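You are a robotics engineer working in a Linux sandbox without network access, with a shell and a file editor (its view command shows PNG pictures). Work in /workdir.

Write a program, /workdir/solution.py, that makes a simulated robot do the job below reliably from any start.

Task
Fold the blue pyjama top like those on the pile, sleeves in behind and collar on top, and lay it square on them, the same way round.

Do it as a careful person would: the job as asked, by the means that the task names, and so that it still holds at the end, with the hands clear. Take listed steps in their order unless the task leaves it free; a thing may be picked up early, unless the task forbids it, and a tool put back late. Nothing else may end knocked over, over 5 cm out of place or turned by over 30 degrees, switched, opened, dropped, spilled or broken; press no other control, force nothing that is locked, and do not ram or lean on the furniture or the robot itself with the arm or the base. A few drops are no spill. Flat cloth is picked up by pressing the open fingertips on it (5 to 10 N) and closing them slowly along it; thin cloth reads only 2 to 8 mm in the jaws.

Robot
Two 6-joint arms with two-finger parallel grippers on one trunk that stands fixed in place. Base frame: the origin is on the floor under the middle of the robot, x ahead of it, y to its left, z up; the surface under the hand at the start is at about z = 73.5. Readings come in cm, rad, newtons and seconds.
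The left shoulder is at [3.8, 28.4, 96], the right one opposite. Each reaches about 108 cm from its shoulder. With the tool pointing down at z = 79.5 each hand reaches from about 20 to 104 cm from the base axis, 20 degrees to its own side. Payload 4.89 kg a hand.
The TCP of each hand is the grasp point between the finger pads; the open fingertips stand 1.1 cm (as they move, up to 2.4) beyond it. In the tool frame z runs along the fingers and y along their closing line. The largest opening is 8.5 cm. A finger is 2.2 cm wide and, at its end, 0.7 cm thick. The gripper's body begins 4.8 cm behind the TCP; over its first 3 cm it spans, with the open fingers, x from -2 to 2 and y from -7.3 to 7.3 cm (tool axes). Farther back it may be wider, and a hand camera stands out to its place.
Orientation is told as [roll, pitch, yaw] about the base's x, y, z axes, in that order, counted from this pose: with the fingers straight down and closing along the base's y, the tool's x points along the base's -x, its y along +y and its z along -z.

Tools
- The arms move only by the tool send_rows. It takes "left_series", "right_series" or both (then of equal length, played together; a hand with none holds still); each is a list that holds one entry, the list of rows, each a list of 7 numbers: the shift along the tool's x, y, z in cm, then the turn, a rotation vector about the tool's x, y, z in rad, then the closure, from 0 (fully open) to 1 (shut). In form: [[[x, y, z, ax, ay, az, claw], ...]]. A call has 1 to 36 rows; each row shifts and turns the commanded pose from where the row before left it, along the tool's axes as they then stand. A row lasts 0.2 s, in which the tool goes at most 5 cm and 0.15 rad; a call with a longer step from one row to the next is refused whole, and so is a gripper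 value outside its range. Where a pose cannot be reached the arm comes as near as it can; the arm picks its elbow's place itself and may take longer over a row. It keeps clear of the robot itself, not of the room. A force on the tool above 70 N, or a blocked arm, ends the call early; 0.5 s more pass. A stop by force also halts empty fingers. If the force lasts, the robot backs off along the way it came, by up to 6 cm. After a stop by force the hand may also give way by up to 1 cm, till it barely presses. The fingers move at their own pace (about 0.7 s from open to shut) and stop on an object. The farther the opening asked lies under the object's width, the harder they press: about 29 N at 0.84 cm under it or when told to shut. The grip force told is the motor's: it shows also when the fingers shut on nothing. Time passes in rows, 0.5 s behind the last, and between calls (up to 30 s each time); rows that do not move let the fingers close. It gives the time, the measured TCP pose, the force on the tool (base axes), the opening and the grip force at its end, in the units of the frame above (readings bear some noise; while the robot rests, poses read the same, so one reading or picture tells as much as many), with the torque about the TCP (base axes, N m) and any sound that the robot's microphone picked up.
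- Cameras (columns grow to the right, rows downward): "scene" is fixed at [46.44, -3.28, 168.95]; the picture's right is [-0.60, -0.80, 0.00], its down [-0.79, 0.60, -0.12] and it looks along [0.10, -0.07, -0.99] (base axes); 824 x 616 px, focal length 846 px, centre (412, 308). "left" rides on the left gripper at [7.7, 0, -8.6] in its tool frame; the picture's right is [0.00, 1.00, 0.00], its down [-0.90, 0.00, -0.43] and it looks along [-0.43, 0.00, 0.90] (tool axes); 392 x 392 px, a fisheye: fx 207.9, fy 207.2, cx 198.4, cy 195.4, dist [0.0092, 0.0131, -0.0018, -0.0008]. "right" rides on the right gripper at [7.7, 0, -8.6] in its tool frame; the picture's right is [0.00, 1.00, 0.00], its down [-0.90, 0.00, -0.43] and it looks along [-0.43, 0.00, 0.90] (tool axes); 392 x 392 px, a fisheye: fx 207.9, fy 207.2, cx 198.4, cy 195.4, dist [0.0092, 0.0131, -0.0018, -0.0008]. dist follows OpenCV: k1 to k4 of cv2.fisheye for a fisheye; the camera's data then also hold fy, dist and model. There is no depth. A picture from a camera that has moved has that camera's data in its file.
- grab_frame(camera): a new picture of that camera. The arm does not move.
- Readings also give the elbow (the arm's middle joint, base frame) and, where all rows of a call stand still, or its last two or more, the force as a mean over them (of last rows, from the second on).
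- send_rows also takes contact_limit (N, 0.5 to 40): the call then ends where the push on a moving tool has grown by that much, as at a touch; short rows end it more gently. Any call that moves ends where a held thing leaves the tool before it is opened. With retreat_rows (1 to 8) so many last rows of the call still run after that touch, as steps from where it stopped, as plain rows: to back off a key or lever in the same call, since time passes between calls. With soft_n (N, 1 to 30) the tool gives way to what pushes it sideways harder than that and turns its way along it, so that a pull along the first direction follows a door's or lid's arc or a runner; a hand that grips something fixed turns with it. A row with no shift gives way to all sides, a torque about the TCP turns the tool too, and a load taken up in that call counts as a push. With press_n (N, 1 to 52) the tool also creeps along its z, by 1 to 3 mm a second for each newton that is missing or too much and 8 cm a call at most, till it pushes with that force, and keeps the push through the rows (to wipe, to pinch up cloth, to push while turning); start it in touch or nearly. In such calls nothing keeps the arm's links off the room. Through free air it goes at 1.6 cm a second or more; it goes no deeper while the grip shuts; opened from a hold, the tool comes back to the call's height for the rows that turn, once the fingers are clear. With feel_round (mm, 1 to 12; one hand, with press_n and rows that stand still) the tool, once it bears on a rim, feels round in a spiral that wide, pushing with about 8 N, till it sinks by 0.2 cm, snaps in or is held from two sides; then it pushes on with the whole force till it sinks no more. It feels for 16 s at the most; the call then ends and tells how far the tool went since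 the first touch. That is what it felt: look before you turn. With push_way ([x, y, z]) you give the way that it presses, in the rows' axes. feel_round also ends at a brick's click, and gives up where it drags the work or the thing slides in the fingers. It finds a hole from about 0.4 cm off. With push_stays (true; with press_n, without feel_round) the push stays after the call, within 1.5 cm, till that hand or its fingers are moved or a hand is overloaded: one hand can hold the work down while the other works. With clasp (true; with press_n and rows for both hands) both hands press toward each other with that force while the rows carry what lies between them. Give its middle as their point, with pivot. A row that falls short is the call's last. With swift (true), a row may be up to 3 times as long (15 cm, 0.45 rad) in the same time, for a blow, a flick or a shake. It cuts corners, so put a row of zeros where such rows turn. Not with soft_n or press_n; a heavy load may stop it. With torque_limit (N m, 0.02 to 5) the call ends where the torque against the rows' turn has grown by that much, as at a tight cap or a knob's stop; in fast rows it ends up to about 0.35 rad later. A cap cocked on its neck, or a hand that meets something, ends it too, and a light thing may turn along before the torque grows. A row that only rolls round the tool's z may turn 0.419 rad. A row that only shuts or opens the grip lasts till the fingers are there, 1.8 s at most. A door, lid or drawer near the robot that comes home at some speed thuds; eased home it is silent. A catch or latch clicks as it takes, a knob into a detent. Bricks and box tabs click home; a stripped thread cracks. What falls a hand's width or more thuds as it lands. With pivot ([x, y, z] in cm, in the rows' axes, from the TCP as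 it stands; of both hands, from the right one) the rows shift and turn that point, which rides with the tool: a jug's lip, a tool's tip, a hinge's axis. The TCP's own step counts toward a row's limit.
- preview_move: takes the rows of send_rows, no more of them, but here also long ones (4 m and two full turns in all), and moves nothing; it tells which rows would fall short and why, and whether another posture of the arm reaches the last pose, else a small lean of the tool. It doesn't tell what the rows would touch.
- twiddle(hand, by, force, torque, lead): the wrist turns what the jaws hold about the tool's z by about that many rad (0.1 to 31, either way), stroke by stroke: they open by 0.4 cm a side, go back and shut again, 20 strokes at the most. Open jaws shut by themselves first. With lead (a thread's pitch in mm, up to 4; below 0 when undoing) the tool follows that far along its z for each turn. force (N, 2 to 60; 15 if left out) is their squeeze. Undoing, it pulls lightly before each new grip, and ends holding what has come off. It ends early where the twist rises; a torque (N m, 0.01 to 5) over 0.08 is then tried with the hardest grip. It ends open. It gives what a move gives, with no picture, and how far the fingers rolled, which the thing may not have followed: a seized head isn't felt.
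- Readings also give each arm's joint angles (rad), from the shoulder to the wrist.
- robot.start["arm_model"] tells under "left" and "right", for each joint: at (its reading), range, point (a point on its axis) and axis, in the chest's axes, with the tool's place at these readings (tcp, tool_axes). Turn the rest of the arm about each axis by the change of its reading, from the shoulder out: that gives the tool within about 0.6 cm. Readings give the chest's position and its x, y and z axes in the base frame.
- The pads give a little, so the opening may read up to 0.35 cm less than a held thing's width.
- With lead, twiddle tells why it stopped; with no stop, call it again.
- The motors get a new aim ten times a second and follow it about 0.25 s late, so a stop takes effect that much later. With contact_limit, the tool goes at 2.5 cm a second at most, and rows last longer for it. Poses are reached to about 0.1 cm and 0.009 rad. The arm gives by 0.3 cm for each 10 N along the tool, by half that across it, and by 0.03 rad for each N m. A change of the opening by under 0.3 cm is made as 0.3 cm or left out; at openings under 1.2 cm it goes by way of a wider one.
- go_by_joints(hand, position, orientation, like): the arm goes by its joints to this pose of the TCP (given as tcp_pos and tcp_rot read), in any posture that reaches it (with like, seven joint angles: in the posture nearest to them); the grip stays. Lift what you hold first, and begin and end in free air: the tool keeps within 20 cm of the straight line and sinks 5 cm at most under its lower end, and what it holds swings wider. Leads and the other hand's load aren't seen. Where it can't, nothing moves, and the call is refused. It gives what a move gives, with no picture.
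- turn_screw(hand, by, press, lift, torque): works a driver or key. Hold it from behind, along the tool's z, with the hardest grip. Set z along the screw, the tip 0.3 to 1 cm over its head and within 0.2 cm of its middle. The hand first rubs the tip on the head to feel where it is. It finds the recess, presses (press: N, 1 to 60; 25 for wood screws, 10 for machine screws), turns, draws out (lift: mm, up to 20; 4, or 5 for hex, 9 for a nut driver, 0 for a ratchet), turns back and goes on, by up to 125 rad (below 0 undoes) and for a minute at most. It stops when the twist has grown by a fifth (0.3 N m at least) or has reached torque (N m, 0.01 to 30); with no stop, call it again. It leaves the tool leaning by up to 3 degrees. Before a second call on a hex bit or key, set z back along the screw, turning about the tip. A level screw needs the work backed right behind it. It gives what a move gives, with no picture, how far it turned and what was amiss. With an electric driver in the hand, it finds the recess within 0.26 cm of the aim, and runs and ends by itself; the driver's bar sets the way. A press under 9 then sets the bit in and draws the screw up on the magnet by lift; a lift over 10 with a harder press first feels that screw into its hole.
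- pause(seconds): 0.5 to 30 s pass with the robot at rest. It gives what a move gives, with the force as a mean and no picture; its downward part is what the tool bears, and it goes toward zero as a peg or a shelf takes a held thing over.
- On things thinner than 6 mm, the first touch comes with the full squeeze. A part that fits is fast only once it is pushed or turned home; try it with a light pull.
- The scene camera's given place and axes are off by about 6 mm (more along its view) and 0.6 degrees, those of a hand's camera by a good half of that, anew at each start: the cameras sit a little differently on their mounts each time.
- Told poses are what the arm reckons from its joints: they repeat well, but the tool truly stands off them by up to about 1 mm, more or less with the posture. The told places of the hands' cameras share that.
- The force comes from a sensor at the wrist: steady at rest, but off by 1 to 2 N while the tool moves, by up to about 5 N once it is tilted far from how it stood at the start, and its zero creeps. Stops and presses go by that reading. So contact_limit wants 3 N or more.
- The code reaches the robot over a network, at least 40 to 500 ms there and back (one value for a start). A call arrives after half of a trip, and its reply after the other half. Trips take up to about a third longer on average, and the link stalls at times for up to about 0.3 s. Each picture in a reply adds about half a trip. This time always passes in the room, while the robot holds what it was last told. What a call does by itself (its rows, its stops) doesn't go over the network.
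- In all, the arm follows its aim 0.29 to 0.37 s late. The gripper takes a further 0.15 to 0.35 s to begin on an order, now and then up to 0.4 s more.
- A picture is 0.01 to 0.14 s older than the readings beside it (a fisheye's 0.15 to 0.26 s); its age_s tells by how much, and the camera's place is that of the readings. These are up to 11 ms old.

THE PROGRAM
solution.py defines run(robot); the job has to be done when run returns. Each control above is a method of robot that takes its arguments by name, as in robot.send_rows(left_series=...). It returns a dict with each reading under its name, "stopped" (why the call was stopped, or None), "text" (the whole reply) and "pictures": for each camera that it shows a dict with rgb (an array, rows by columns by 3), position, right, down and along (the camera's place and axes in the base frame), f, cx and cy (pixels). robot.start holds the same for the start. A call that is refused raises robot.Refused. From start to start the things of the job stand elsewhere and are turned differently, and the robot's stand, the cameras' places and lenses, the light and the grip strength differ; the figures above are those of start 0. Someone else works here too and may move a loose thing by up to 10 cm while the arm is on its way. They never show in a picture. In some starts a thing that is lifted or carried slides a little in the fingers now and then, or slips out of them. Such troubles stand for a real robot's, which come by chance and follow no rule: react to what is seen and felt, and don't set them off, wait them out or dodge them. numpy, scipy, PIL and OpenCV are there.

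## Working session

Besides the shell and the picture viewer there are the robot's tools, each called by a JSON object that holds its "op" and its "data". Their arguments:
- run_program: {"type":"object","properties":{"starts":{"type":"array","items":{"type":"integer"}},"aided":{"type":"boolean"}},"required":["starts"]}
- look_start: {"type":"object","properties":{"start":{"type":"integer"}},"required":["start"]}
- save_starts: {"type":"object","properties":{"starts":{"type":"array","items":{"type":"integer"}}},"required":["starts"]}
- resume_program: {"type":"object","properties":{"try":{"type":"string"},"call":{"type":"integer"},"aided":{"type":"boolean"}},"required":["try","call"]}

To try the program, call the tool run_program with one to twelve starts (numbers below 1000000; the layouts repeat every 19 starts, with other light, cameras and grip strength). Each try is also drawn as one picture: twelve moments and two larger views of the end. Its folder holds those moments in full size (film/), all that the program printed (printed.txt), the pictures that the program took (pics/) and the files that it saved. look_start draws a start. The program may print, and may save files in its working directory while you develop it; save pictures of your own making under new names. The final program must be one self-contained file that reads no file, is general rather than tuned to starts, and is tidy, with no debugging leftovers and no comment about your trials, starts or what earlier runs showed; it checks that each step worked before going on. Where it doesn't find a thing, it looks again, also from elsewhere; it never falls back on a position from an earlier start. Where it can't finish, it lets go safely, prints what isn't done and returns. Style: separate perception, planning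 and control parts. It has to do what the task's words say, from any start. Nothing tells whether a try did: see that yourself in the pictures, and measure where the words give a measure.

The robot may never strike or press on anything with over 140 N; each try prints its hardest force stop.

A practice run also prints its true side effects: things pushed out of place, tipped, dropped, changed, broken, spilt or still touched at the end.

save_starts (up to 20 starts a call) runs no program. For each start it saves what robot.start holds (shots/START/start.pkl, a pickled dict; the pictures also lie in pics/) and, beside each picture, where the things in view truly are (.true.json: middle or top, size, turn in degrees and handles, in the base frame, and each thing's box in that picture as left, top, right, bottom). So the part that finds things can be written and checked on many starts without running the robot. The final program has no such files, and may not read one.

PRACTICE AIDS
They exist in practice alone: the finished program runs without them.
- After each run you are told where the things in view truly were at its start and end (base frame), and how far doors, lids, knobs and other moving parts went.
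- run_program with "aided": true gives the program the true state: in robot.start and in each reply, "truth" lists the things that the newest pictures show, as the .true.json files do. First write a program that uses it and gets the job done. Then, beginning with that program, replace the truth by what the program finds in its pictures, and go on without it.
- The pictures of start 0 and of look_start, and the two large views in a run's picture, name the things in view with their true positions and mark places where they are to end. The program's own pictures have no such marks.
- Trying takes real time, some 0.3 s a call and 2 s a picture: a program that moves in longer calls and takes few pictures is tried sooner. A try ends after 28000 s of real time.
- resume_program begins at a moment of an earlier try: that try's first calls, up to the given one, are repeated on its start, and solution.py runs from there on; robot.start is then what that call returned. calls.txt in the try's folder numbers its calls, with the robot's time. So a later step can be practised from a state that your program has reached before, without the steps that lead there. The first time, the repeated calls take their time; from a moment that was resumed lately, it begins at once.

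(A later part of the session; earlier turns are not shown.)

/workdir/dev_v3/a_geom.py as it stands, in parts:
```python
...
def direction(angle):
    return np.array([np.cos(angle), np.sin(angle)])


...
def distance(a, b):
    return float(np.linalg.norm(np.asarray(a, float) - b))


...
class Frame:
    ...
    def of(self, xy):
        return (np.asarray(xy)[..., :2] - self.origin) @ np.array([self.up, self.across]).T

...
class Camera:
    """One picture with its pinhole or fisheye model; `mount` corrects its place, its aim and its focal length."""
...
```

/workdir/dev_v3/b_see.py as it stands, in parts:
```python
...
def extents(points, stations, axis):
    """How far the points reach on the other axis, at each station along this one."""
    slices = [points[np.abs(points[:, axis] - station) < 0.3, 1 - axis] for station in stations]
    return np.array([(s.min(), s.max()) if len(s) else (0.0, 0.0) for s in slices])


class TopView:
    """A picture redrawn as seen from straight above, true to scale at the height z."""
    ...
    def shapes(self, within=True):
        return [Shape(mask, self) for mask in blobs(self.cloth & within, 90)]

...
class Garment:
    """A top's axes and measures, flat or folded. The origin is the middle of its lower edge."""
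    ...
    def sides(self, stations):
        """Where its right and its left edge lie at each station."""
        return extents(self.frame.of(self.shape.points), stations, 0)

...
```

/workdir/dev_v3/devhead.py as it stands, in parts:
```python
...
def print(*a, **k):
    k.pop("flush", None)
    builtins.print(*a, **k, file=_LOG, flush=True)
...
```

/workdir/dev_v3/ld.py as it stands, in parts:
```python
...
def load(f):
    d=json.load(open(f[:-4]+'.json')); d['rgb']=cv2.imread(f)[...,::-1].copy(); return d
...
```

View /workdir/v/a.jpg

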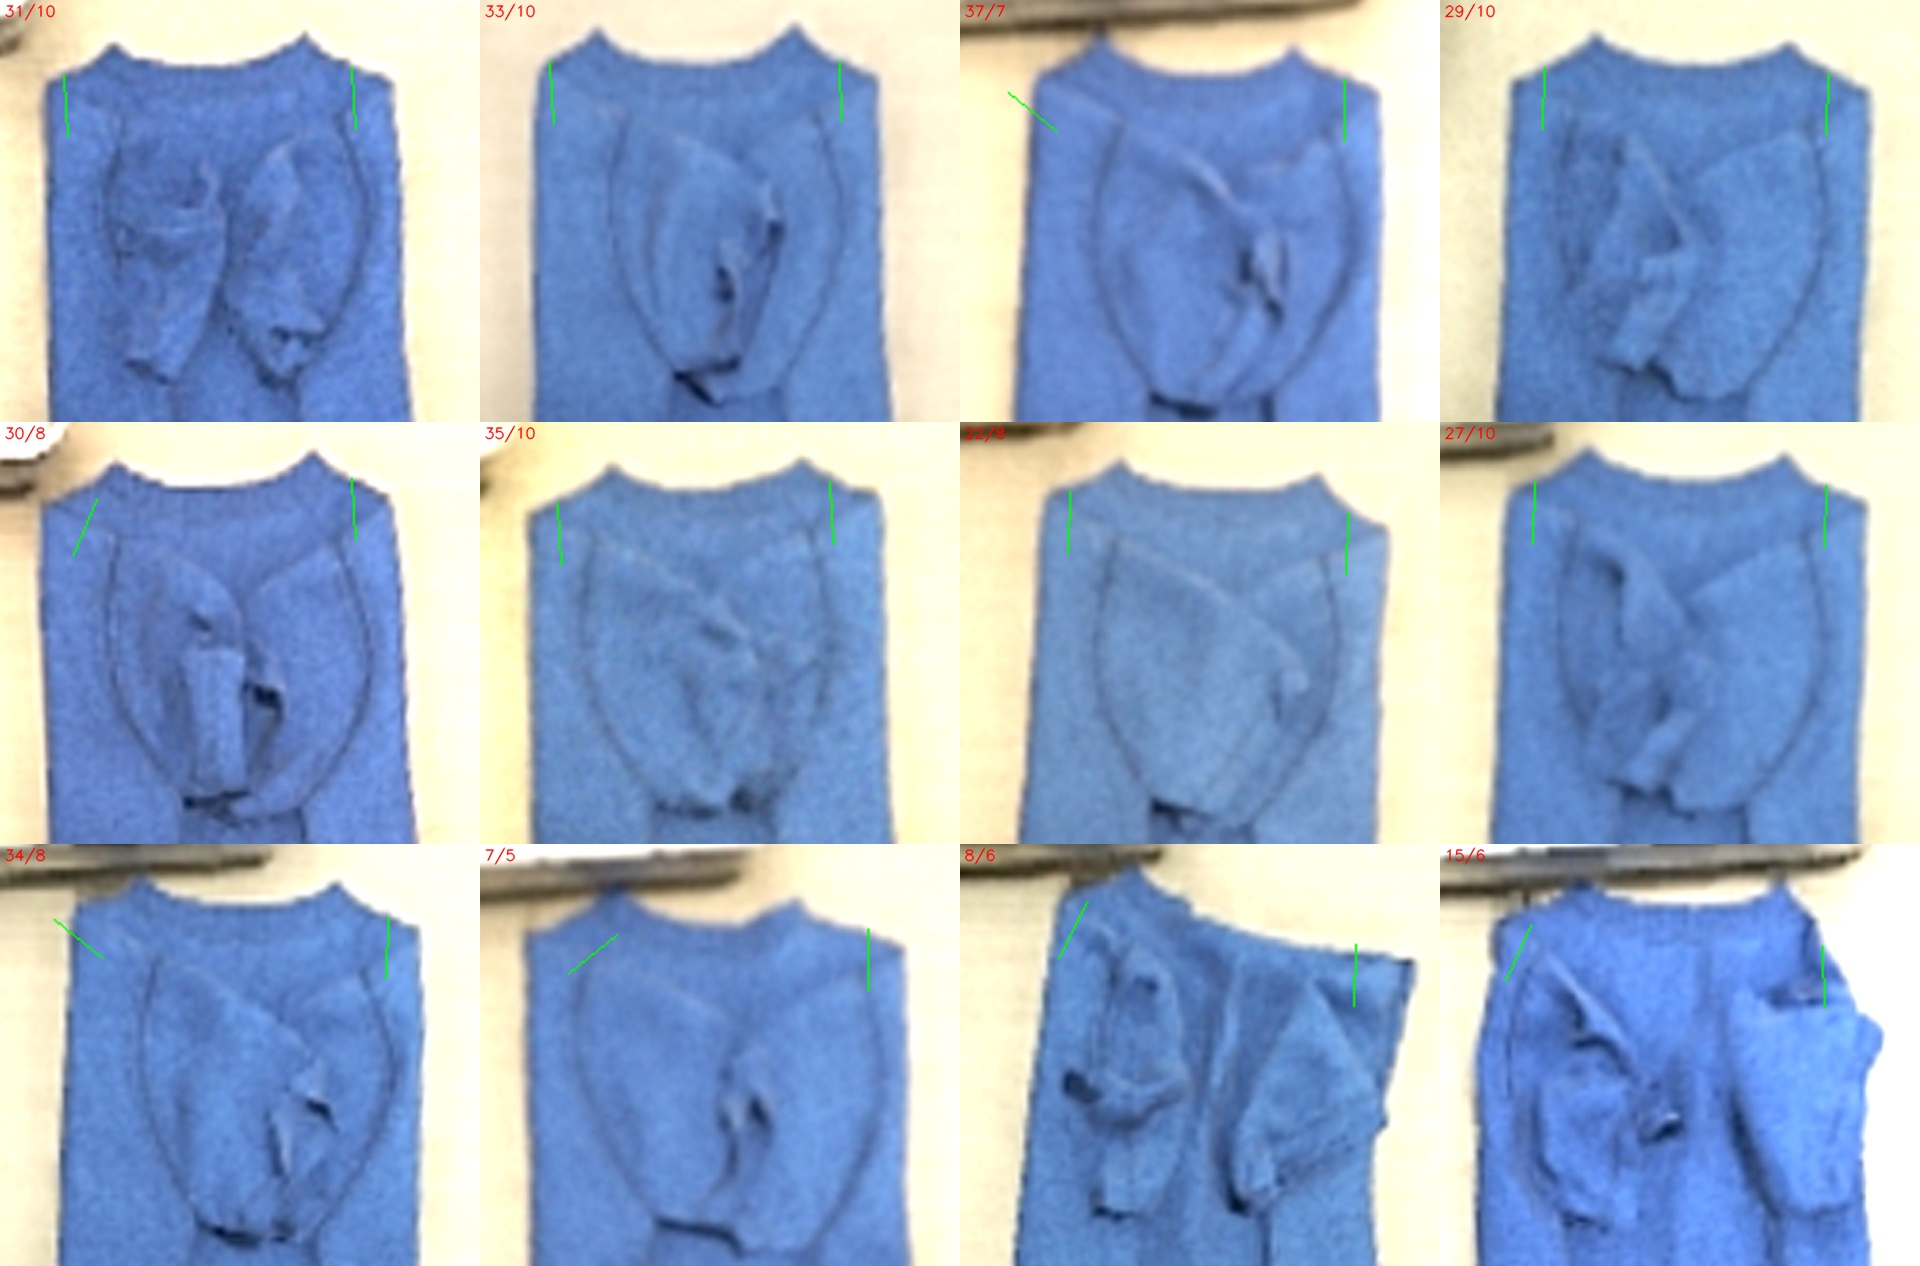

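```bash
cd /workdir/dev; grep -h "^TRUE" ../runs/020_start22/log.txt; cat > tr.py <<'E'
# tr.py RUN : true placement table
import re,sys,glob,numpy as np
np.set_printoptions(precision=1,suppress=True,linewidth=220,floatmode='fixed')
num=lambda l:[float(x) for x in re.findall(r'-?\d+\.?\d*(?:e-?\d+)?',l)]
for run in sys.argv[1:]:
  for d in sorted(glob.glob(f'/workdir/runs/{run}_start*'),key=lambda d:int(d.split('start')[-1])):
    L=open(d+'/log.txt').read().split('\n')
    T=[l for l in L if l.startswith('TRUE')]
    if not T: print(d[-12:],'-'); continue
    t=T[0] if run<'020' else T[-1]
    c=np.array(num(t.split('corners')[1].split('neck')[0])).reshape(4,2); neck=num(t.split('neck')[1].split('own')[0]); top=num(t.split('top')[-1])[0]
    e=c-np.roll(c,1,0); a=np.degrees(np.arctan2(e[:,1],e[:,0])); k=np.argmin(np.abs(a)); ln=np.linalg.norm(e,axis=1)
    half=np.array([11.45,9.45]); ce=np.linalg.norm(c-np.sign(c)*half,axis=1)
    st=[num(l) for l in L if l.startswith('STACK')]; st=st[0] if run<'020' else st[-1]
    pk=[l for l in L if l.startswith('PACKET')][-1]; tow=[l for l in L if l.startswith('TOW')]
    print(d.split('/')[-1][:3],d.split('start')[-1].rjust(3),'turn %5.1f log %5.1f'%(a[k],st[7] if len(st)>7 else 99),'size %.1f x %.1f'%(ln[k],ln[k-1]),'pk %.1f x %.1f'%tuple(num(pk)[3:5]),'mid',c.mean(0),'edges',c.min(0)+half,c.max(0)-half,'corner %.1f'%ce.max(),'neck',np.array(neck[:2]),'top %.1f'%top,tow[-1][4:] if tow else '')
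E
python3 tr.py 019 020
```

```text
TRUE pile [(array([ 0.02, -0.15]), -90.0), (array([-0.09,  0.15]), -92.0)] corners [-10.7  -7.9] [10.2 -9.1] [9.6 9.7] [-11.1   9.9] neck [11.1  0.5] 77.8 own [5.8 7.2] [ 5.3 -0.7] [ 0.2 -0.9] [0.6 6.5] top 81.2
019   0 turn  -6.0 log   1.1 size 21.6 x 18.9 pk 23.2 x 21.4 mid [-0.8 -0.1] edges [-0.9 -1.0] [-1.1  1.2] corner 2.4 neck [10.3 -0.7] top 81.4 cost 13.17 n 95
019   1 turn  -5.0 log  -1.7 size 19.9 x 18.8 pk 22.9 x 19.5 mid [-0.5  0.6] edges [ 0.6 -0.8] [-1.6  1.4] corner 2.6 neck [11.6  0.0] top 81.6 cost 6.61 n 107
019   2 turn   0.2 log   3.4 size 20.3 x 17.6 pk 21.5 x 18.9 mid [-1.3  0.7] edges [-1.1  0.6] [-1.4  2.5] corner 4.6 neck [10.0  1.2] top 81.7 cost 7.84 n 92
019   4 turn  -0.5 log   3.5 size 21.3 x 21.1 pk 22.8 x 21.2 mid [-1.3  1.2] edges [ 0.2 -0.0] [-1.1  2.3] corner 5.2 neck [10.3  0.6] top 81.1 cost 5.17 n 96
019   5 turn  -3.0 log   1.0 size 20.9 x 18.8 pk 22.6 x 18.9 mid [-0.8  0.4] edges [ 0.3 -0.3] [-1.8  0.8] corner 2.2 neck [10.4 -0.8] top 81.2 cost 6.48 n 96
019   6 turn   0.6 log   4.0 size 21.9 x 17.9 pk 23.5 x 19.4 mid [-1.4  2.1] edges [-1.2  1.9] [-1.0  3.4] corner 4.6 neck [10.8  1.5] top 80.9 cost 4.84 n 114
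019   7 turn  -1.6 log  -4.0 size 20.3 x 19.3 pk 22.3 x 19.4 mid [0.4 0.2] edges [ 1.5 -0.2] [-1.0  0.8] corner 2.4 neck [12.1 -2.2] top 82.1 cost 10.37 n 99
019   8 turn  -9.4 log  -7.9 size 21.6 x 18.0 pk 23.5 x 19.2 mid [ 0.3 -0.2] edges [-0.1 -2.2] [-0.8  0.0] corner 3.9 neck [11.4 -2.6] top 82.3 cost 16.24 n 118
019  10 turn  -1.7 log  -1.9 size 21.2 x 19.0 pk 23.6 x 18.9 mid [-0.9  0.9] edges [ 0.3 -0.1] [-1.4  2.6] corner 4.3 neck [10.7  0.8] top 82.0 cost 13.39 n 108
019  13 turn  -7.2 log   1.9 size 22.1 x 18.7 pk 23.4 x 20.4 mid [-1.3  0.6] edges [-1.6 -1.1] [-2.6  1.3] corner 2.8 neck [11.0 -2.2] top 81.6 cost 6.39 n 112
019  15 turn -12.3 log  -5.0 size 20.9 x 27.4 pk 23.4 x 21.8 mid [1.5 0.9] edges [-1.4 -3.5] [-0.2  6.2] corner 12.9 neck [11.8 -3.5] top 81.0 cost 44.12 n 111
019  18 turn  -9.0 log -15.7 size 22.7 x 19.5 pk 22.9 x 19.5 mid [ 1.4 -1.2] edges [-0.3 -2.2] [1.0 0.9] corner 5.9 neck [10.8 -6.5] top 81.4 cost 28.64 n 111
020  22 turn  -3.3 log  -0.6 size 20.9 x 17.8 pk 23.4 x 18.4 mid [-0.5  0.6] edges [0.3 0.3] [-1.2  0.5] corner 1.9 neck [11.1  0.5] top 81.2 cost 5.81 n 89 [  0.96   1.47   2.81   7.15  18.05  43.05  81.03 106.08] lever 34.2
020  27 turn   5.7 log   4.5 size 21.9 x 19.3 pk 23.8 x 19.0 mid [-0.7  1.0] edges [-1.1 -0.1] [-0.1  1.9] corner 3.2 neck [10.7  2.3] top 81.0 cost 6.23 n 113 [  1.05   1.61   3.08   7.83  19.75  46.52  85.77 108.13] lever 34.8
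020  28 turn  10.8 log  10.0 size 21.6 x 19.0 pk 24.5 x 19.5 mid [-1.7  1.8] edges [-2.9 -0.1] [-0.2  3.9] corner 6.4 neck [9.9 4.2] top 81.0 cost 9.38 n 93 [  3.85   5.89  11.13  27.65  48.88  70.74  98.47 117.66] lever 34.9
020  29 turn   1.8 log   7.1 size 20.7 x 16.5 pk 22.9 x 18.8 mid [-1.1  1.6] edges [-1.1  1.8] [-0.8  3.1] corner 5.2 neck [10.2  2.7] top 80.9 cost 7.83 n 100 [  1.1    1.68   3.19   8.1   20.41  48.02  87.58 113.16] lever 35.6
020  30 turn  -2.1 log  -0.4 size 21.4 x 18.6 pk 24.0 x 18.8 mid [-0.3  0.7] edges [0.4 0.3] [-0.6  0.8] corner 1.9 neck [11.3  0.9] top 81.4 cost 5.27 n 104 [ 0.82  1.26  2.4   6.11 15.46 37.06 69.98 91.41] lever 34.1
020  31 turn   6.4 log   5.6 size 20.2 x 19.0 pk 21.5 x 18.7 mid [0.2 1.5] edges [0.7 0.6] [-0.4  1.9] corner 2.9 neck [11.8  1.8] top 81.2 cost 9.56 n 75 [  0.82   1.26   2.42   6.15  15.56  38.12  80.58 106.14] lever 37.3
020  33 turn  11.2 log   7.7 size 22.3 x 18.1 pk 20.5 x 18.8 mid [0.6 2.2] edges [-0.0  1.0] [1.3 2.6] corner 5.5 neck [12.6  2.0] top 81.0 cost 14.68 n 72 [ -0.53  -0.82  -1.55  -3.77   6.6   33.75  77.04 106.14] lever 39.0
020  34 turn  -0.3 log  -4.8 size 22.8 x 18.7 pk 24.5 x 19.4 mid [-0.5  0.6] edges [-0.2  0.7] [-0.3  0.6] corner 1.5 neck [11.5  0.2] top 81.2 cost 11.93 n 99 [  1.85   2.84   5.43  13.75  33.97  72.34  98.32 109.53] lever 34.6
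020  35 turn  10.6 log  10.5 size 20.2 x 17.9 pk 23.0 x 18.5 mid [-1.7  2.2] edges [-2.4  0.8] [-1.1  4.4] corner 6.8 neck [9.0 4.7] top 80.8 cost 16.61 n 76 [  6.93  10.59  19.92  47.45  68.56  86.01 113.07 136.2 ] lever 34.8
020  36 turn   9.2 log   3.8 size 22.3 x 17.6 pk 24.1 x 19.0 mid [-0.4  1.6] edges [-1.0  0.7] [0.1 2.3] corner 4.3 neck [11.4  3.1] top 81.1 cost 7.17 n 87 [  0.86   1.32   2.49   6.32  15.99  39.1   82.12 107.89] lever 34.5
020  37 turn   3.1 log   2.8 size 21.9 x 19.0 pk 24.2 x 18.5 mid [-0.9  0.8] edges [-0.8  0.2] [-0.6  1.4] corner 3.0 neck [10.6  1.4] top 80.7 cost 15.85 n 105 [ 4.18  6.41 12.15 29.96 45.15 54.34 65.36 74.6 ] lever 33.4
020  38 turn  12.5 log  -1.1 size 24.0 x 18.2 pk 24.5 x 19.0 mid [-0.2  2.2] edges [-0.4  0.8] [1.2 2.2] corner 6.1 neck [11.0  1.4] top 81.7 cost 6.07 n 88 [  1.19   1.82   3.49   8.86  22.27  51.31  83.14 101.36] lever 34.0
```

```bash
cd /workdir; for s in 0 1 2 4 5 6 7 8 10 13 15 18; do echo == $s; grep -E "^(TRUE|NUDGE|STACK)" runs/019_start$s/log.txt | sed -E 's/array//g; s/ own .*top/ top/' | cut -c1-200; done; sed -n '/def nudge/,/^$/p;/^def nudge/,/^class/p' dev_v3/c_plan.py; sed -n '/def stack/,/def run/p' dev_v3/e_job.py
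```

```text
== 0
STACK union [-12.65 -10.83] [10.71 11.18] ('miss 1.5', ([-1.17,  0.43]), 'turn 1.1')
TRUE pile [(([ 0.05, -0.15]), -80.0), (([0.13, 0.85]), -82.0)] corners [-12.31  -8.19] [  9.22 -10.46] [10.3   7.73] [-10.21  10.63] neck [10.33 -0.71] 77.8 top 81.4
NUDGE [(0.9, ([17.16, -8.72]), ([ 0.21, -0.98])), (1.3, ([17.16,  8.72]), ([0.83, 0.56])), (1.9, ([1.6 , 8.72]), ([0.52, 0.86])), (1.9, ([ 1.6 , -8.72]), ([-0.94, -0.35]))]
STACK union [-11.97 -12.49] [11.26 11.37] ('miss 1.8', ([ 0.23, -1.81]), 'turn -0.0')
TRUE pile [(([ 0.05, -0.15]), -80.0), (([0.13, 0.85]), -82.0)] corners [-11.67  -8.6 ] [  8.01 -11.57] [10.66  6.34] [-9.35  9.77] neck [10.82 -3.13] 77.8 top 81.8
NUDGE [(1.2, ([1.6 , 8.72]), ([-1.11,  1.  ])), (1.2, ([17.16,  8.72]), ([0.84, 1.24])), (2.4, ([ 1.6 , -8.72]), ([-0.79,  0.62])), (2.7, ([17.16, -8.72]), ([0.91, 0.41]))]
STACK union [-13.36 -11.29] [10.1  11.62] ('miss 1.9', ([-1.81,  0.21]), 'turn 0.5')
TRUE pile [(([-0.68,  0.29]), -81.0), (([-0.52,  1.18]), -84.0)] corners [-12.54  -8.24] [  7.1  -12.06] [9.76 7.26] [-10.08  10.51] neck [10.38 -2.25] 77.8 top 81.4
== 1
STACK union [-11.35  -9.92] [11.32 10.96] ('miss 0.8', ([-0.21,  0.28]), 'turn -1.7')
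TRUE pile [(([-0.04, -0.16]), -99.0), (([-0.21, -0.39]), -101.0)] corners [  9.01 -10.22] [ 9.82 10.87] [-10.14  10.34] [-10.8   -8.49] neck [11.64  0.02] 77.5 top 81.6
== 2
STACK union [-12.22  -9.4 ] [10.52 12.16] ('miss 2.2', ([-1.47,  0.25]), 'turn 3.4')
TRUE pile [(([ 0.13, -0.12]), -67.0), (([-0.06,  0.18]), -69.0)] corners [-10.29  -8.89] [10.05 -8.83] [ 7.59 11.99] [-12.54   8.58] neck [9.96 1.2 ] 77.8 top 81.7
NUDGE [(1.0, ([15.54,  7.44]), ([ 0.93, -0.36])), (1.6, ([15.54, -7.44]), ([ 0.08, -1.5 ])), (1.6, ([1.6 , 7.44]), ([0.45, 0.89])), (1.9, ([ 1.6 , -7.44]), ([-0.8,  0.6]))]
STACK union [-11.72 -10.4 ] [10.18 11.21] ('miss 3.6', ([-0.38,  1.67]), 'turn -7.9')
TRUE pile [(([-0.86, -1.43]), -77.0), (([-0.52, -0.38]), -78.0)] corners [-8.97 -6.86] [10.82 -6.91] [ 8.49 13.64] [-11.35  10.42] neck [11.22  3.26] 77.8 top 81.2
NUDGE [(0.8, ([ 1.6 , -7.44]), ([ 0.95, -2.31])), (1.7, ([15.54, -7.44]), ([ 2.48, -0.28])), (2.1, ([1.6 , 7.44]), ([-2.11, -1.34])), (3.0, ([15.54,  7.44]), ([-1.23,  1.58]))]
STACK union [-12.98 -10.4 ] [ 9.73 10.55] ('miss 2.6', ([-1.94,  0.21]), 'turn 3.1')
TRUE pile [(([-1.65, -2.51]), -68.0), (([-1.77, -2.02]), -69.0)] corners [-8.25 -7.34] [11.14 -6.87] [ 7.7  14.25] [-11.72  10.24] neck [11.17  3.36] 77.8 top 81.2
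== 4
STACK union [-12.07 -10.41] [11.07 12.14] ('miss 2.2', ([-1.16,  0.6 ]), 'turn 3.5')
TRUE pile [(([-0.14, -0.19]), -59.0), (([-0.54, -0.07]), -62.0)] corners [-10.95  -9.29] [10.3  -9.46] [ 6.73 11.59] [-11.24  11.77] neck [10.27  0.59] 77.8 top 81.1
NUDGE [(1.0, ([16.84,  8.62]), ([ 0.94, -0.35])), (1.0, ([16.84, -8.62]), ([-0.23, -1.48])), (1.6, ([1.6 , 8.62]), ([0.48, 0.88])), (1.8, ([ 1.6 , -8.62]), ([-0.82,  0.57]))]
STACK union [-11.52  -9.42] [11.45 12.3 ] ('miss 2.6', ([-0.01,  1.93]), 'turn -3.1')
TRUE pile [(([-0.14, -0.19]), -60.0), (([-0.54, -0.07]), -63.0)] corners [-10.91  -7.9 ] [10.28 -9.4 ] [10.62  8.99] [-9.16 13.14] neck [11.23  0.45] 77.8 top 81.3
NUDGE [(1.2, ([ 1.6 , -8.62]), ([-0.13, -1.49])), (1.5, ([16.84, -8.62]), ([ 1.61, -1.19])), (1.9, ([1.6 , 8.62]), ([-0.82, -0.57])), (2.4, ([16.84,  8.62]), ([-0.69,  0.72]))]
STACK union [-13.2  -11.24] [ 9.83 11.13] ('miss 2.1', ([-2.06, -0.04]), 'turn 0.1')
TRUE pile [(([-1.14, -1.11]), -57.0), (([-1.43, -0.83]), -61.0)] corners [-11.27  -8.54] [  9.36 -10.37] [ 7.78 10.69] [-10.22  12.72] neck [10.35 -0.4 ] 77.8 top 81.4
== 5
STACK union [-11.81  -9.83] [10.68 10.72] ('miss 1.3', ([-1.07,  0.02]), 'turn 1.0')
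TRUE pile [(([0.17, 0.06]), -87.0), (([0.09, 0.46]), -90.0)] corners [-11.17  -8.63] [ 9.7  -9.72] [9.33 9.93] [-11.18  10.2 ] neck [10.37 -0.84] 77.8 top 81.2
== 6
STACK union [-12.46  -9.07] [10.95 12.61] ('miss 2.1', ([-0.69,  0.81]), 'turn 4.0')
TRUE pile [(([-0.08, -0.04]), -88.0), (([-0.17,  0.37]), -91.0)] corners [-11.47  -7.5 ] [10.45 -7.27] [ 8.25 12.82] [-12.65  10.35] neck [10.76  1.53] 77.8 top 80.9
NUDGE [(0.6, ([17.49, -7.71]), ([-0.1, -1.5])), (0.9, ([17.49,  7.71]), ([ 1.37, -0.62])), (1.6, ([1.6 , 7.71]), ([0.41, 0.91])), (1.6, ([ 1.6 , -7.71]), ([-0.79,  0.62]))]
STACK union [-11.63 -10.3 ] [11.33 11.61] ('miss 1.5', ([ 0.34, -1.01]), 'turn 1.8')
TRUE pile [(([-0.08, -0.04]), -88.0), (([-0.17,  0.37]), -91.0)] corners [-11.07  -7.52] [ 9.58 -9.24] [ 8.31 11.52] [-11.24  10.4 ] neck [11.28 -0.89] 77.8 top 81.3
NUDGE [(0.4, ([1.6 , 7.71]), ([-0.33,  0.94])), (1.2, ([17.49,  7.71]), ([0.94, 0.33])), (1.2, ([ 1.6 , -7.71]), ([-0.76,  0.65])), (1.8, ([17.49, -7.71]), ([-0.65, -0.76]))]
STACK union [-12.56  -8.6 ] [10.34 11.69] ('miss 2.4', ([-1.28,  1.28]), 'turn -2.1')
TRUE pile [(([-0.08, -0.04]), -88.0), (([-0.17,  0.37]), -91.0)] corners [-12.13  -6.28] [ 8.19 -8.89] [ 8.81 11.6 ] [-11.61  11.51] neck [ 9.9  -0.05] 77.8 top 81.3
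== 7
STACK union [-11.16 -11.09] [10.98  9.79] ('miss 2.2', ([ 0.71, -0.96]), 'turn -4.0')
TRUE pile [(([-0.9 , -0.35]), -85.0), (([-0.31,  0.5 ]), -87.0)] corners [-9.93 -9.07] [10.4  -9.64] [10.44  9.13] [-9.14 10.24] neck [12.06 -2.16] 77.5 top 82.1
NUDGE [(0.7, ([1.6 , 7.71]), ([-1.46, -0.35])), (0.7, ([16.32,  7.71]), ([-0.98,  1.13])), (1.6, ([16.32, -7.71]), ([0.93, 0.37])), (1.7, ([ 1.6 , -7.71]), ([ 0.44, -0.9 ]))]
STACK union [-12.39  -9.97] [10.11 10.68] ('miss 2.3', ([-1.09,  0.63]), 'turn 4.1')
TRUE pile [(([-0.99, -0.24]), -84.0), (([-0.5 ,  0.62]), -86.0)] corners [-10.1   -8.99] [ 9.89 -8.28] [ 8.16 10.71] [-10.16   9.51] neck [10.85 -0.13] 77.8 top 82.4
NUDGE [(0.9, ([16.32,  7.71]), ([ 1.4 , -0.55])), (1.1, ([16.32, -7.71]), ([-0.17, -1.49])), (1.7, ([1.6 , 7.71]), ([0.44, 0.9 ])), (1.9, ([ 1.6 , -7.71]), ([-0.81,  0.59]))]
STACK union [-11.24 -10.16] [10.64 11.26] ('miss 2.1', ([0.37, 1.01]), 'turn -4.1')
TRUE pile [(([-0.79, -0.26]), -87.0), (([-0.32,  0.4 ]), -89.0)] corners [-9.94 -8.19] [10.27 -8.55] [9.6  9.31] [-8.75 10.77] neck [11.6  -0.31] 77.9 top 81.9
== 8
STACK union [-11.76 -11.08] [11.91  9.44] ('miss 3.4', ([ 0.25, -1.38]), 'turn -7.9')
TRUE pile [(([0.04, 0.06]), -122.0), (([-0.55,  0.63]), -125.0)] corners [  9.73 -11.61] [10.6   9.45] [-7.55  9.43] [-11.59  -8.07] neck [11.38 -2.56] 77.8 top 82.3
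NUDGE [(0.3, ([17.53,  7.6 ]), ([-0.95,  2.31])), (1.7, ([1.6, 7.6]), ([-2.05, -1.42])), (2.0, ([17.53, -7.6 ]), ([2.33, 0.89])), (2.3, ([ 1.6, -7.6]), ([ 0.85, -2.35]))]
STACK union [-10.59  -8.65] [11.59 12.01] ('miss 1.7', ([1.14, 0.95]), 'turn 0.7')
TRUE pile [(([0.05, 0.42]), -119.0), (([-0.54,  0.99]), -122.0)] corners [11.36 -9.36] [ 9.24 11.18] [-7.64 10.28] [-9.78 -7.94] neck [11.95  0.11] 77.4 top 81.9
NUDGE [(0.2, ([ 1.6, -7.6]), ([-1.34, -0.68])), (1.7, ([1.6, 7.6]), ([-0.66,  0.75])), (1.7, ([17.53, -7.6 ]), ([ 0.28, -0.96])), (2.4, ([17.53,  7.6 ]), ([ 0.88, -0.47]))]
STACK union [-12.52 -10.16] [10.28 10.39] ('miss 2.8', ([-1.54, -1.07]), 'turn -3.5')
TRUE pile [(([0.05, 0.42]), -119.0), (([-0.54,  0.99]), -122.0)] corners [  8.4  -11.24] [ 7.81 10.05] [-9.38  9.09] [-12.71  -8.42] neck [ 9.72 -2.27] 77.8 top 82.2
== 10
STACK union [-12.24  -9.51] [11.28 11.24] ('miss 1.3', ([-0.39,  0.74]), 'turn -1.9')
TRUE pile [(([0.09, 0.04]), -117.0), (([-0.45,  0.67]), -119.0)] corners [10.05 -9.58] [ 8.09 12.09] [-10.41  10.07] [-11.16  -8.94] neck [10.68  0.84] 77.8 top 82.0
NUDGE [(0.4, ([17.57, -7.43]), ([ 0.95, -0.31])), (0.9, ([ 1.6 , -7.43]), ([ 0.43, -0.9 ])), (1.3, ([1.6 , 7.43]), ([-0.75, -0.66])), (1.5, ([17.57,  7.43]), ([0.12, 0.99]))]
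STACK union [-10.99 -10.51] [11.82 10.53] ('miss 2.1', ([ 1.39, -0.88]), 'turn 1.9')
TRUE pile [(([ 0.14, -0.05]), -117.0), (([-0.45,  0.67]), -119.0)] corners [ 10.27 -10.03] [ 8.68 11.38] [-10.48   8.46] [-9.72 -9.78] neck [11.4   0.31] 77.8 top 82.4
NUDGE [(0.4, ([1.6 , 7.43]), ([-0.8 ,  1.27])), (1.4, ([ 1.6 , -7.43]), ([-0.99,  0.12])), (2.1, ([17.57,  7.43]), ([0.95, 0.31])), (2.2, ([17.57, -7.43]), ([-0.63, -0.78]))]
STACK union [-12.18  -9.73] [10.92 11.69] ('miss 2.7', ([-0.83,  1.14]), 'turn 4.9')
TRUE pile [(([0.09, 0.04]), -117.0), (([-0.45,  0.67]), -119.0)] corners [ 9.91 -8.87] [ 7.06 12.35] [-11.48   9.53] [-10.8   -9.21] neck [10.    1.73] 77.8 top 81.0
== 13
STACK union [-13.17 -10.18] [10.77 11.59] ('miss 1.6', ([-1.21, -0.06]), 'turn 1.9')
TRUE pile [(([-0.08, -0.07]), -94.0), (([-0.28, -0.08]), -96.0)] corners [  8.85 -10.51] [8.74 9.73] [-9.87 10.74] [-13.09  -7.73] neck [10.98 -2.24] 77.8 top 81.6
NUDGE [(0.7, ([17.41,  8.18]), ([0.93, 0.36])), (1.3, ([17.41, -8.18]), ([ 0.07, -1.  ])), (1.5, ([1.6 , 8.18]), ([0.47, 0.88])), (1.8, ([ 1.6 , -8.18]), ([-0.78,  0.62]))]
STACK union [-12.66  -9.81] [11.9 11.6] ('miss 2.3', ([0.25, 1.63]), 'turn -2.8')
TRUE pile [(([-0.08, -0.07]), -94.0), (([-0.28, -0.08]), -96.0)] corners [ 9.11 -9.79] [11.4   9.02] [-8.55 11.83] [-12.04  -7.06] neck [11.73 -1.49] 77.9 top 81.6
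NUDGE [(1.0, ([ 1.6 , -8.18]), ([-0.19, -1.49])), (1.5, ([17.41, -8.18]), ([ 1.39, -0.57])), (1.6, ([1.6 , 8.18]), ([-0.79, -0.61])), (2.2, ([17.41,  8.18]), ([-0.66,  0.75]))]
STACK union [-13.89 -11.42] [10.25  9.65] ('miss 1.9', ([-1.81, -0.63]), 'turn -0.1')
TRUE pile [(([-0.54, -0.6 ]), -94.0), (([-0.74, -0.61]), -97.0)] corners [  8.28 -10.85] [8.49 9.01] [-10.18  10.82] [-12.6  -9.1] neck [10.72 -2.76] 77.8 top 81.4
== 15
STACK union [-12.6  -11.73] [12.1  13.48] ('miss 2.4', ([ 0.27, -1.06]), 'turn -5.0')
TRUE pile [(([ 0.1 , -0.03]), -105.0), (([-0.14,  0.12]), -107.0)] corners [  7.62 -12.97] [11.22  9.53] [ 0.15 15.67] [-12.83  -8.51] neck [11.8  -3.46] 77.2 top 81.0
NUDGE [(0.4, ([17.41,  8.9 ]), ([-0.74,  1.3 ])), (1.1, ([1.6, 8.9]), ([-1.97, -0.35])), (1.4, ([17.41, -8.9 ]), ([1.42, 0.49])), (1.7, ([ 1.6, -8.9]), ([ 0.69, -1.33]))]
STACK union [-12.17 -11.47] [11.93 13.86] ('miss 1.7', ([0.75, 1.1 ]), 'turn -1.5')
TRUE pile [(([ 0.1 , -0.03]), -105.0), (([-0.14,  0.12]), -107.0)] corners [  8.72 -12.05] [ 9.93 11.25] [-0.93 16.21] [-12.09  -7.8 ] neck [11.81 -1.18] 76.9 top 82.1
NUDGE [(0.3, ([ 1.6, -8.9]), ([-0.67, -1.34])), (1.5, ([17.41, -8.9 ]), ([ 0.82, -0.57])), (1.5, ([1.6, 8.9]), ([-0.8, -0.6])), (2.1, ([17.41,  8.9 ]), ([-0.7 ,  0.71]))]
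STACK union [-13.81 -12.75] [11.03 12.93] ('miss 2.5', ([-1.54, -1.27]), 'turn -1.8')
TRUE pile [(([-0.64, -0.74]), -105.0), (([-0.91, -0.5 ]), -108.0)] corners [  7.47 -12.8 ] [ 9.41 10.49] [-1.62 15.72] [-12.7   -9.41] neck [11.11 -2.82] 77.8 top 81.4
== 18
STACK union [-11.25 -12.04] [12.61  9.63] ('miss 7.2', ([ 1.  , -3.03]), 'turn -15.7')
TRUE pile [(([ 0.28, -0.17]), -82.0), (([0.38, 0.62]), -85.0)] corners [ 10.68 -11.7 ] [12.46  4.61] [-5.61 10.38] [-11.75  -8.14] neck [10.81 -6.47] 77.7 top 81.4
NUDGE [(0.8, ([16.86,  7.75]), ([-2.35,  4.41])), (2.9, ([1.6 , 7.75]), ([-5.34, -1.32])), (4.9, ([16.86, -7.75]), ([4.42, 0.86])), (5.2, ([ 1.6 , -7.75]), ([ 1.18, -4.86]))]
STACK union [-11.41  -9.72] [12.12 10.91] ('miss 3.0', ([1.9, 0.4]), 'turn 4.7')
TRUE pile [(([0.32, 0.93]), -70.0), (([0.19, 1.55]), -75.0)] corners [-10.31  -7.85] [  8.77 -11.28] [10.8   7.46] [-6.6  10.81] neck [11.74 -3.42] 77.4 top 81.4
NUDGE [(0.6, ([ 1.6 , -7.75]), ([-2.5 ,  0.09])), (1.7, ([16.86, -7.75]), ([-0.95, -1.16])), (2.0, ([1.6 , 7.75]), ([-0.34,  1.97])), (2.7, ([16.86,  7.75]), ([ 0.93, -0.37]))]
STACK union [-12.36 -11.1 ] [ 9.9  10.04] ('miss 3.6', ([-1.09, -1.86]), 'turn -5.7')
TRUE pile [(([-0.17,  0.29]), -71.0), (([-0.19,  0.89]), -75.0)] corners [-13.54  -6.76] [  8.46 -11.06] [10.05  5.53] [-7.39 11.11] neck [ 8.89 -5.81] 77.8 top 81.4
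    def nudge(self):
        """The short straight pull on the pile that leaves the least miss, as (that miss, stroke)."""
        grip, options = self._grip(self.room.pile.top - TABLE_Z), []
        for skew, length in itertools.product(np.linspace(-1.4, 1.4, 15), np.arange(1.0, 25.0, 0.5)):
            turn = skew - 2 * np.arctan(np.tan(skew / 2) * np.exp(-length / self.bar))
            way, up = direction(heading(self._outward(self.frame)) + skew), direction(heading(self.frame.up) + turn)
            end = grip.held + length * way
            options.append((self.packet.miss(Frame(Frame(end, up).at(*-self.corner), up), self.goal), turn, end))
        miss, turn, end = min(options, key=lambda option: option[0])
        z = TOUCH_Z + grip.height + 1.0
        return miss, Stroke(grip, [(0.8 * grip.held + 0.2 * end, z + 0.5, 0.0, UPRIGHT), (end, z, turn, UPRIGHT)])

    def stack(self, packet):
        """Draws the packet onto the pile and sets it square."""
        self.eyes.check_pile(self.room.pile.centre, self.room.pile.top)
        pile = self.room.pile
        goal = Frame(pile.frame.at(-packet.length / 2), pile.frame.up)
        self.move(packet.shape, ([stroke] for stroke in Tow(self.room, packet, packet.frame, goal).climbs()), 2.4)
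        for _ in range(NUDGES + 1):
            shape = self.eyes.pile_top()
            frame = packet.found_in(shape, goal.at(*packet.marks[0]))
            STACKED(self, packet, frame, goal, shape)  #DEV
            if frame is None or packet.miss(frame, goal) < NUDGE_FROM or _ == NUDGES:
                break
            nudges = sorted((Tow(self.room, packet, frame, goal, corner).nudge()
                             for corner in itertools.product((0, 1), (1, -1))), key=lambda nudge: nudge[0])
            print("NUDGE", [(round(n[0], 1), frame.of(n[1].grip.held), goal.of(n[1].way[-1][0]) - goal.of(n[1].grip.held)) for n in nudges])  #DEV
            self.move(shape, ([stroke] for _, stroke in nudges[:1]), 2.4)

    def run(self):
```

```bash
cd /workdir; for s in 22 27 28 29 30 31 33 34 35 36 37 38; do echo == $s $(grep "^PILE" runs/020_start$s/log.txt | tail -1 | cut -c1-50) $(grep "^SITE" runs/020_start$s/log.txt | cut -c1-70); grep -E "^(SIDE|STRIP|PACKET)" runs/020_start$s/log.txt | cut -c1-130; done
```

```text
== 22 PILE [ 50.78 -60.95] -0.7 22.4 x 18.5 top 77.9 [([ SITE [ 28.6 -16. ] 0.0 table [28.6 97.8 22.8] [(array([ 70.4, -13.2]),
SIDE -1 [-9.01 -9.13 -9.26 -9.19 -8.91 -8.84 -8.77 -8.69 -8.81 -8.75]
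SIDE 1 [8.86 9.06 9.26 9.26 9.26 9.26 9.06 8.87 8.87 8.86]
STRIP [ 27.28 -16.62] -0.04 L 42.2 w 18.1
PACKET [ 52.78 -17.44] 3.13 L 23.4 w 18.4 marks [10.44 -0.21] []
== 27 PILE [ 54.26 -74.28] -31.9 22.8 x 18.7 top 77.9 [( SITE [ 34. -22.] 0.0 table [ 34. 103.6 17.8] [(array([ 75.4, -18.2])
SIDE -1 [-9.5  -9.54 -9.78 -9.83 -9.67 -9.51 -9.15 -9.4  -9.44 -9.28]
SIDE 1 [8.89 9.11 9.32 9.14 9.15 9.16 8.78 8.59 8.61 8.42]
STRIP [ 33.  -22.8] -0.01 L 43.5 w 18.8
PACKET [ 58.73 -22.43] 3.13 L 23.8 w 19.0 marks [11.51 -0.08] []
== 28 PILE [ 56.14 -63.36] -17.5 22.7 x 18.8 top 77.8 [( SITE [ 25. -14.] 0.0 table [24. 93.4 27.4] [(array([65.2, -8.4]), arr
SIDE -1 [-10.16 -10.03 -10.09  -9.95  -9.62  -9.28  -9.15  -9.2   -9.28  -9.14]
SIDE 1 [8.57 8.74 9.1  9.26 9.42 9.58 9.53 9.69 9.65 9.61]
STRIP [ 23.39 -14.16] -0.05 L 43.4 w 18.8
PACKET [ 49.62 -16.42] 3.02 L 24.5 w 19.5 marks [11.99  0.18] []
== 29 PILE [ 41.51 -53.88] -27.2 22.7 x 18.7 top 77.8 [( SITE [ 23. -14.] 0.0 table [20. 88.4 32.8] [(array([59.8, -3. ]), arr
SIDE -1 [-9.66 -9.46 -9.67 -9.47 -9.48 -9.28 -9.28 -9.49 -9.49 -9.49]
SIDE 1 [8.62 8.76 9.09 9.05 9.19 9.14 9.08 9.03 8.97 8.91]
STRIP [ 22.3  -15.38] -0.02 L 43.0 w 18.4
PACKET [ 49.87 -14.46] -3.10 L 22.9 w 18.8 marks [9.97 0.14] []
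== 30 PILE [ 63.28 -69.24] 0.8 22.6 x 18.7 top 77.9 [([6 SITE [ 35.8 -18. ] 0.09999999999999999 table [ 33.8 103.6 27.8] [(arr
SIDE -1 [-9.34 -9.48 -9.62 -9.75 -9.7  -9.65 -9.39 -9.53 -9.47 -9.21]
SIDE 1 [8.45 8.6  8.76 8.91 9.04 9.01 8.77 8.72 8.67 8.43]
STRIP [ 35.16 -18.05] 0.06 L 43.4 w 18.4
PACKET [ 57.38 -15.87] -3.03 L 24.0 w 18.8 marks [11.24 -0.3 ] []
== 31 PILE [ 56.71 -54.36] 15.4 22.7 x 18.8 top 77.9 [([ SITE [ 40.6 -14. ] 0.09999999999999999 table [ 38.6 108.4 32.6] [(arr
SIDE -1 [-9.46 -9.28 -9.46 -9.64 -9.42 -9.38 -9.16 -9.34 -9.32 -9.28]
SIDE 1 [8.94 9.2  9.25 9.3  9.15 9.01 8.66 8.31 8.16 7.81]
STRIP [ 39.69 -14.54] 0.07 L 42.8 w 18.6
STRIP [ 45.99 -12.26] 0.10 L 41.6 w 18.7
PACKET [ 62.75 -11.53] -3.10 L 21.5 w 18.7 marks [10.35 -0.16] ['its front is not all on top']
== 33 PILE [ 41.56 -55.13] 20.5 22.7 x 18.8 top 77.9 [([ SITE [ 23.4 -18. ] 0.09999999999999999 table [19.4 88.4 33. ] [(array(
SIDE -1 [ -9.88  -9.96 -10.04 -10.1   -9.81  -9.5   -9.18  -9.07  -9.15  -9.23]
SIDE 1 [8.52 8.74 8.95 8.97 8.79 8.61 8.42 8.24 8.06 7.88]
STRIP [ 22.54 -19.12] 0.05 L 43.4 w 18.6
STRIP [ 28.8  -17.21] 0.07 L 41.0 w 18.9
PACKET [ 49.7  -15.06] -3.12 L 20.5 w 18.8 marks [11.7  -0.41] ['its front is not all on top']
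== 34 PILE [ 65.45 -72.14] -14.8 22.7 x 18.7 top 77.9 [( SITE [ 38.8 -18. ] 0.0 table [ 38.8 108.2 12.6] [(array([ 80.6, -23.4
SIDE -1 [-9.41 -9.73 -9.86 -9.99 -9.92 -9.64 -9.57 -9.5  -9.43 -9.15]
SIDE 1 [8.79 8.86 8.93 8.81 8.88 8.75 8.62 8.49 8.56 8.43]
STRIP [ 37.73 -19.33] -0.02 L 43.2 w 18.4
PACKET [ 61.6  -17.91] -3.11 L 24.5 w 19.4 marks [12.26 -0.53] []
== 35 PILE [ 53.13 -63.91] -14.1 22.4 x 18.5 top 77.9 [( SITE [ 31. -24.] 0.09999999999999999 table [29. 97.8 22.8] [(array([
SIDE -1 [-8.27 -8.4  -8.71 -8.83 -8.94 -8.82 -8.57 -8.68 -8.77 -8.71]
SIDE 1 [8.76 9.1  9.26 9.22 9.17 9.32 9.08 8.83 8.59 8.53]
STRIP [ 30.25 -24.29] 0.05 L 42.8 w 17.8
PACKET [ 52.89 -22.76] -3.06 L 23.0 w 18.5 marks [10.92  0.35] []
== 36 PILE [ 55.14 -51.12] -2.6 22.7 x 18.7 top 77.8 [([ SITE [ 41.4 -14. ] 0.09999999999999999 table [ 39.4 108.4 33.2] [(arr
SIDE -1 [-9.63 -9.64 -9.66 -9.65 -9.62 -9.26 -8.89 -8.9  -8.92 -8.49]
SIDE 1 [8.57 9.   9.2  9.24 9.11 8.95 8.59 8.42 8.46 8.1 ]
STRIP [ 41.   -15.55] 0.09 L 43.3 w 18.5
PACKET [ 64.1  -12.08] -3.04 L 24.1 w 19.0 marks [12.1   0.09] []
== 37 PILE [ 69.86 -93.78] 7.1 22.7 x 18.7 top 77.9 [([7 SITE [ 37.8 -22. ] 0.0 table [ 38.8 108.2 3. ] [(array([ 80.4, -32.8
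SIDE -1 [-9.62 -9.46 -9.49 -9.53 -9.57 -9.41 -9.25 -9.29 -9.12 -8.96]
SIDE 1 [8.82 9.1  9.18 9.45 9.34 9.22 9.1  8.98 8.86 8.73]
STRIP [ 38.17 -22.83] -0.01 L 41.6 w 18.6
STRIP [ 38.69 -22.35] 0.02 L 42.8 w 18.8
PACKET [ 62.55 -19.28] -3.03 L 24.2 w 18.5 marks [11.81 -0.37] []
== 38 PILE [ 72.12 -54.32] 9.6 22.5 x 19.3 top 78.0 [([7 SITE [39.6 -8. ] 0.0 table [ 38.6 108.6 32.6] [(array([80.4, -2.8]),
SIDE -1 [-8.67 -9.41 -9.35 -9.48 -9.22 -8.96 -8.89 -8.83 -8.97 -8.7 ]
SIDE 1 [9.07 9.18 9.3  9.21 9.13 8.85 8.76 8.68 8.59 8.31]
STRIP [38.74 -8.91] -0.04 L 43.3 w 18.0
PACKET [62.88 -8.12] 3.10 L 24.5 w 19.0 marks [12.22  0.52] []
```

```bash
cd /workdir/dev; cat > v2.py <<'E'
# v2.py RUN "starts": edge profiles of strip and packet
exec(open('a_geom.py').read()); exec(open('b_see.py').read()); import pickle,re,sys
np.set_printoptions(precision=1,suppress=True,linewidth=200,floatmode='fixed')
num=lambda l:[float(x) for x in re.findall(r'-?\d+\.?\d*',l)]
run=sys.argv[1]; A=[];B=[]
for s in sys.argv[2].split():
    v=0; got={}
    L=open(f'/workdir/runs/{run}_start{s}/log.txt').read().split('\n')
    for l in L:
        if l.startswith('MOUNT'): m=np.array(num(l)[1:8])/[1,1,1,57,57,57,100]
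        if l.startswith('VIEW'): v=int(l.split()[1]); tz=num(l)[-1]
        if l.startswith('STRIP') and 'S' not in got: got['S']=v; st=num(l); sz=tz
        if l.startswith('PACKET') and 'P' not in got: got['P']=v; pk=num(l); pz=tz
    cam=lambda k:Camera(pickle.load(open(f'/workdir/runs/{run}_start{s}/cam_{got[k]}.pkl','rb')),m)
    a=min(TopView(cam('S'),73.8).shapes(),key=lambda x:distance(x.centre,np.array(st[:2])+(20,0))); b=min(TopView(cam('P'),75).shapes(),key=lambda x:distance(x.centre,pk[:2]))
    g=Garment(a,direction(st[2]),34.); sa=g.sides(np.array([1.5,5,10,15,20,25,30,35,38.5]))
    q=g.frame.of(b.points); x1=np.percentile(q[:,0],99); sb=extents(q,x1-np.array([2,6,10,14,17,19.5]),0)
    A.append(sa);B.append(sb)
    print(s,'z',sz,pz,'strip L',sa[:,1],'R',sa[:,0],'| packet L',sb[:,1],'R',sb[:,0],'fold at %.1f'%x1)
print(np.median(A,0).T,np.std(A,0).T,np.median(B,0).T,np.std(B,0).T,sep='\n')
E
python3 v2.py 020 "22 27 28 29 30 34 35 36 37 38"
```

```text
22 z 76.2 77.4 strip L [8.9 9.0 9.2 9.2 9.2 8.9 8.7 8.5 8.6] R [-8.9 -9.0 -9.2 -9.2 -9.1 -8.9 -8.9 -8.7 -9.0] | packet L [9.5 9.3 9.0 8.8 8.5 8.4] R [-9.1 -9.5 -9.4 -9.4 -9.3 -8.8] fold at 25.4
27 z 76.6 77.2 strip L [9.0 9.3 9.5 9.6 9.5 9.3 9.2 9.1 8.9] R [-9.6 -9.3 -9.5 -9.4 -9.3 -9.3 -9.2 -9.5 -9.5] | packet L [10.1 10.3 10.4 10.4  9.3  9.5] R [-8.7 -8.7 -8.8 -8.9 -8.9 -8.7] fold at 25.5
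28 z 76.6 77.1 strip L [8.9 9.4 9.5 9.5 9.5 9.6 9.2 9.1 9.0] R [-9.6 -9.4 -9.6 -9.5 -9.5 -9.2 -9.4 -9.6 -9.6] | packet L [8.7 9.3 9.6 9.8 8.6 8.9] R [-10.9 -10.3 -10.1  -9.7  -9.6  -9.5] fold at 26.3
29 z 77.0 77.4 strip L [9.0 9.1 9.2 9.3 9.4 9.3 9.0 9.1 9.0] R [-9.4 -9.1 -9.2 -9.3 -9.2 -9.1 -9.2 -9.5 -9.4] | packet L [10.9 10.4 10.4 10.1 10.0  8.8] R [-8.1 -8.2 -8.7 -8.9 -9.0 -9.3] fold at 27.5
30 z 77.2 78.1 strip L [8.8 9.0 9.1 9.3 9.4 9.3 9.0 9.1 8.9] R [-8.9 -9.1 -9.2 -9.3 -9.2 -9.1 -9.2 -9.3 -9.2] | packet L [10.2 10.1  9.7  9.4  9.1  8.9] R [-8.8 -9.0 -9.1 -9.1 -8.9 -8.4] fold at 22.1
34 z 77.1 77.5 strip L [9.2 9.2 9.4 9.3 9.4 9.3 9.2 9.1 9.0] R [-9.2 -9.2 -9.5 -9.5 -9.4 -9.1 -9.0 -9.3 -9.0] | packet L [11.6 11.3 11.2 11.0  9.9  9.0] R [-7.8 -8.1 -8.2 -8.7 -8.5 -9.2] fold at 23.8
35 z 77.4 77.2 strip L [8.2 8.6 9.0 9.1 9.0 9.2 8.9 8.6 8.4] R [-9.2 -8.8 -8.9 -8.9 -9.0 -8.9 -9.0 -9.2 -9.4] | packet L [9.6 9.4 9.2 9.1 8.8 8.6] R [-9.2 -9.0 -9.2 -9.0 -8.8 -8.9] fold at 22.4
36 z 78.0 77.5 strip L [8.7 9.1 9.5 9.4 9.3 9.1 8.8 8.7 8.4] R [-9.3 -9.4 -9.3 -9.5 -9.2 -8.9 -8.7 -9.0 -8.7] | packet L [10.8 10.6 10.8 10.8  9.2  8.9] R [-8.5 -8.3 -8.3 -8.4 -8.3 -8.3] fold at 23.1
37 z 76.8 77.5 strip L [8.9 9.3 9.3 9.6 9.4 9.3 8.9 8.8 8.6] R [-9.4 -9.3 -9.3 -9.4 -9.4 -9.1 -9.1 -9.2 -9.0] | packet L [12.9 12.4 11.8 11.3 10.7  9.7] R [-5.7 -6.4 -6.6 -7.3 -7.1 -7.3] fold at 24.6
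38 z 77.1 77.3 strip L [9.0 9.1 9.3 9.3 9.3 8.9 8.9 8.9 8.6] R [-8.6 -9.1 -9.3 -9.3 -8.9 -8.8 -8.8 -9.0 -8.8] | packet L [11.0 11.2 11.2 11.5  8.8  8.3] R [-7.5 -7.6 -7.8 -7.9 -8.3 -8.6] fold at 23.9
[[-9.3 -9.1 -9.3 -9.4 -9.2 -9.1 -9.0 -9.3 -9.1]
 [ 8.9  9.1  9.3  9.3  9.4  9.3  9.0  9.0  8.8]]
[[0.3 0.2 0.2 0.2 0.2 0.2 0.2 0.3 0.3]
 [0.2 0.2 0.2 0.2 0.1 0.2 0.2 0.2 0.2]]
[[-8.6 -8.5 -8.7 -8.9 -8.9 -8.8]
 [10.5 10.4 10.4 10.2  9.2  8.9]]
[[1.3 1.0 0.9 0.7 0.7 0.6]
 [1.1 0.9 0.9 0.9 0.7 0.4]]
```

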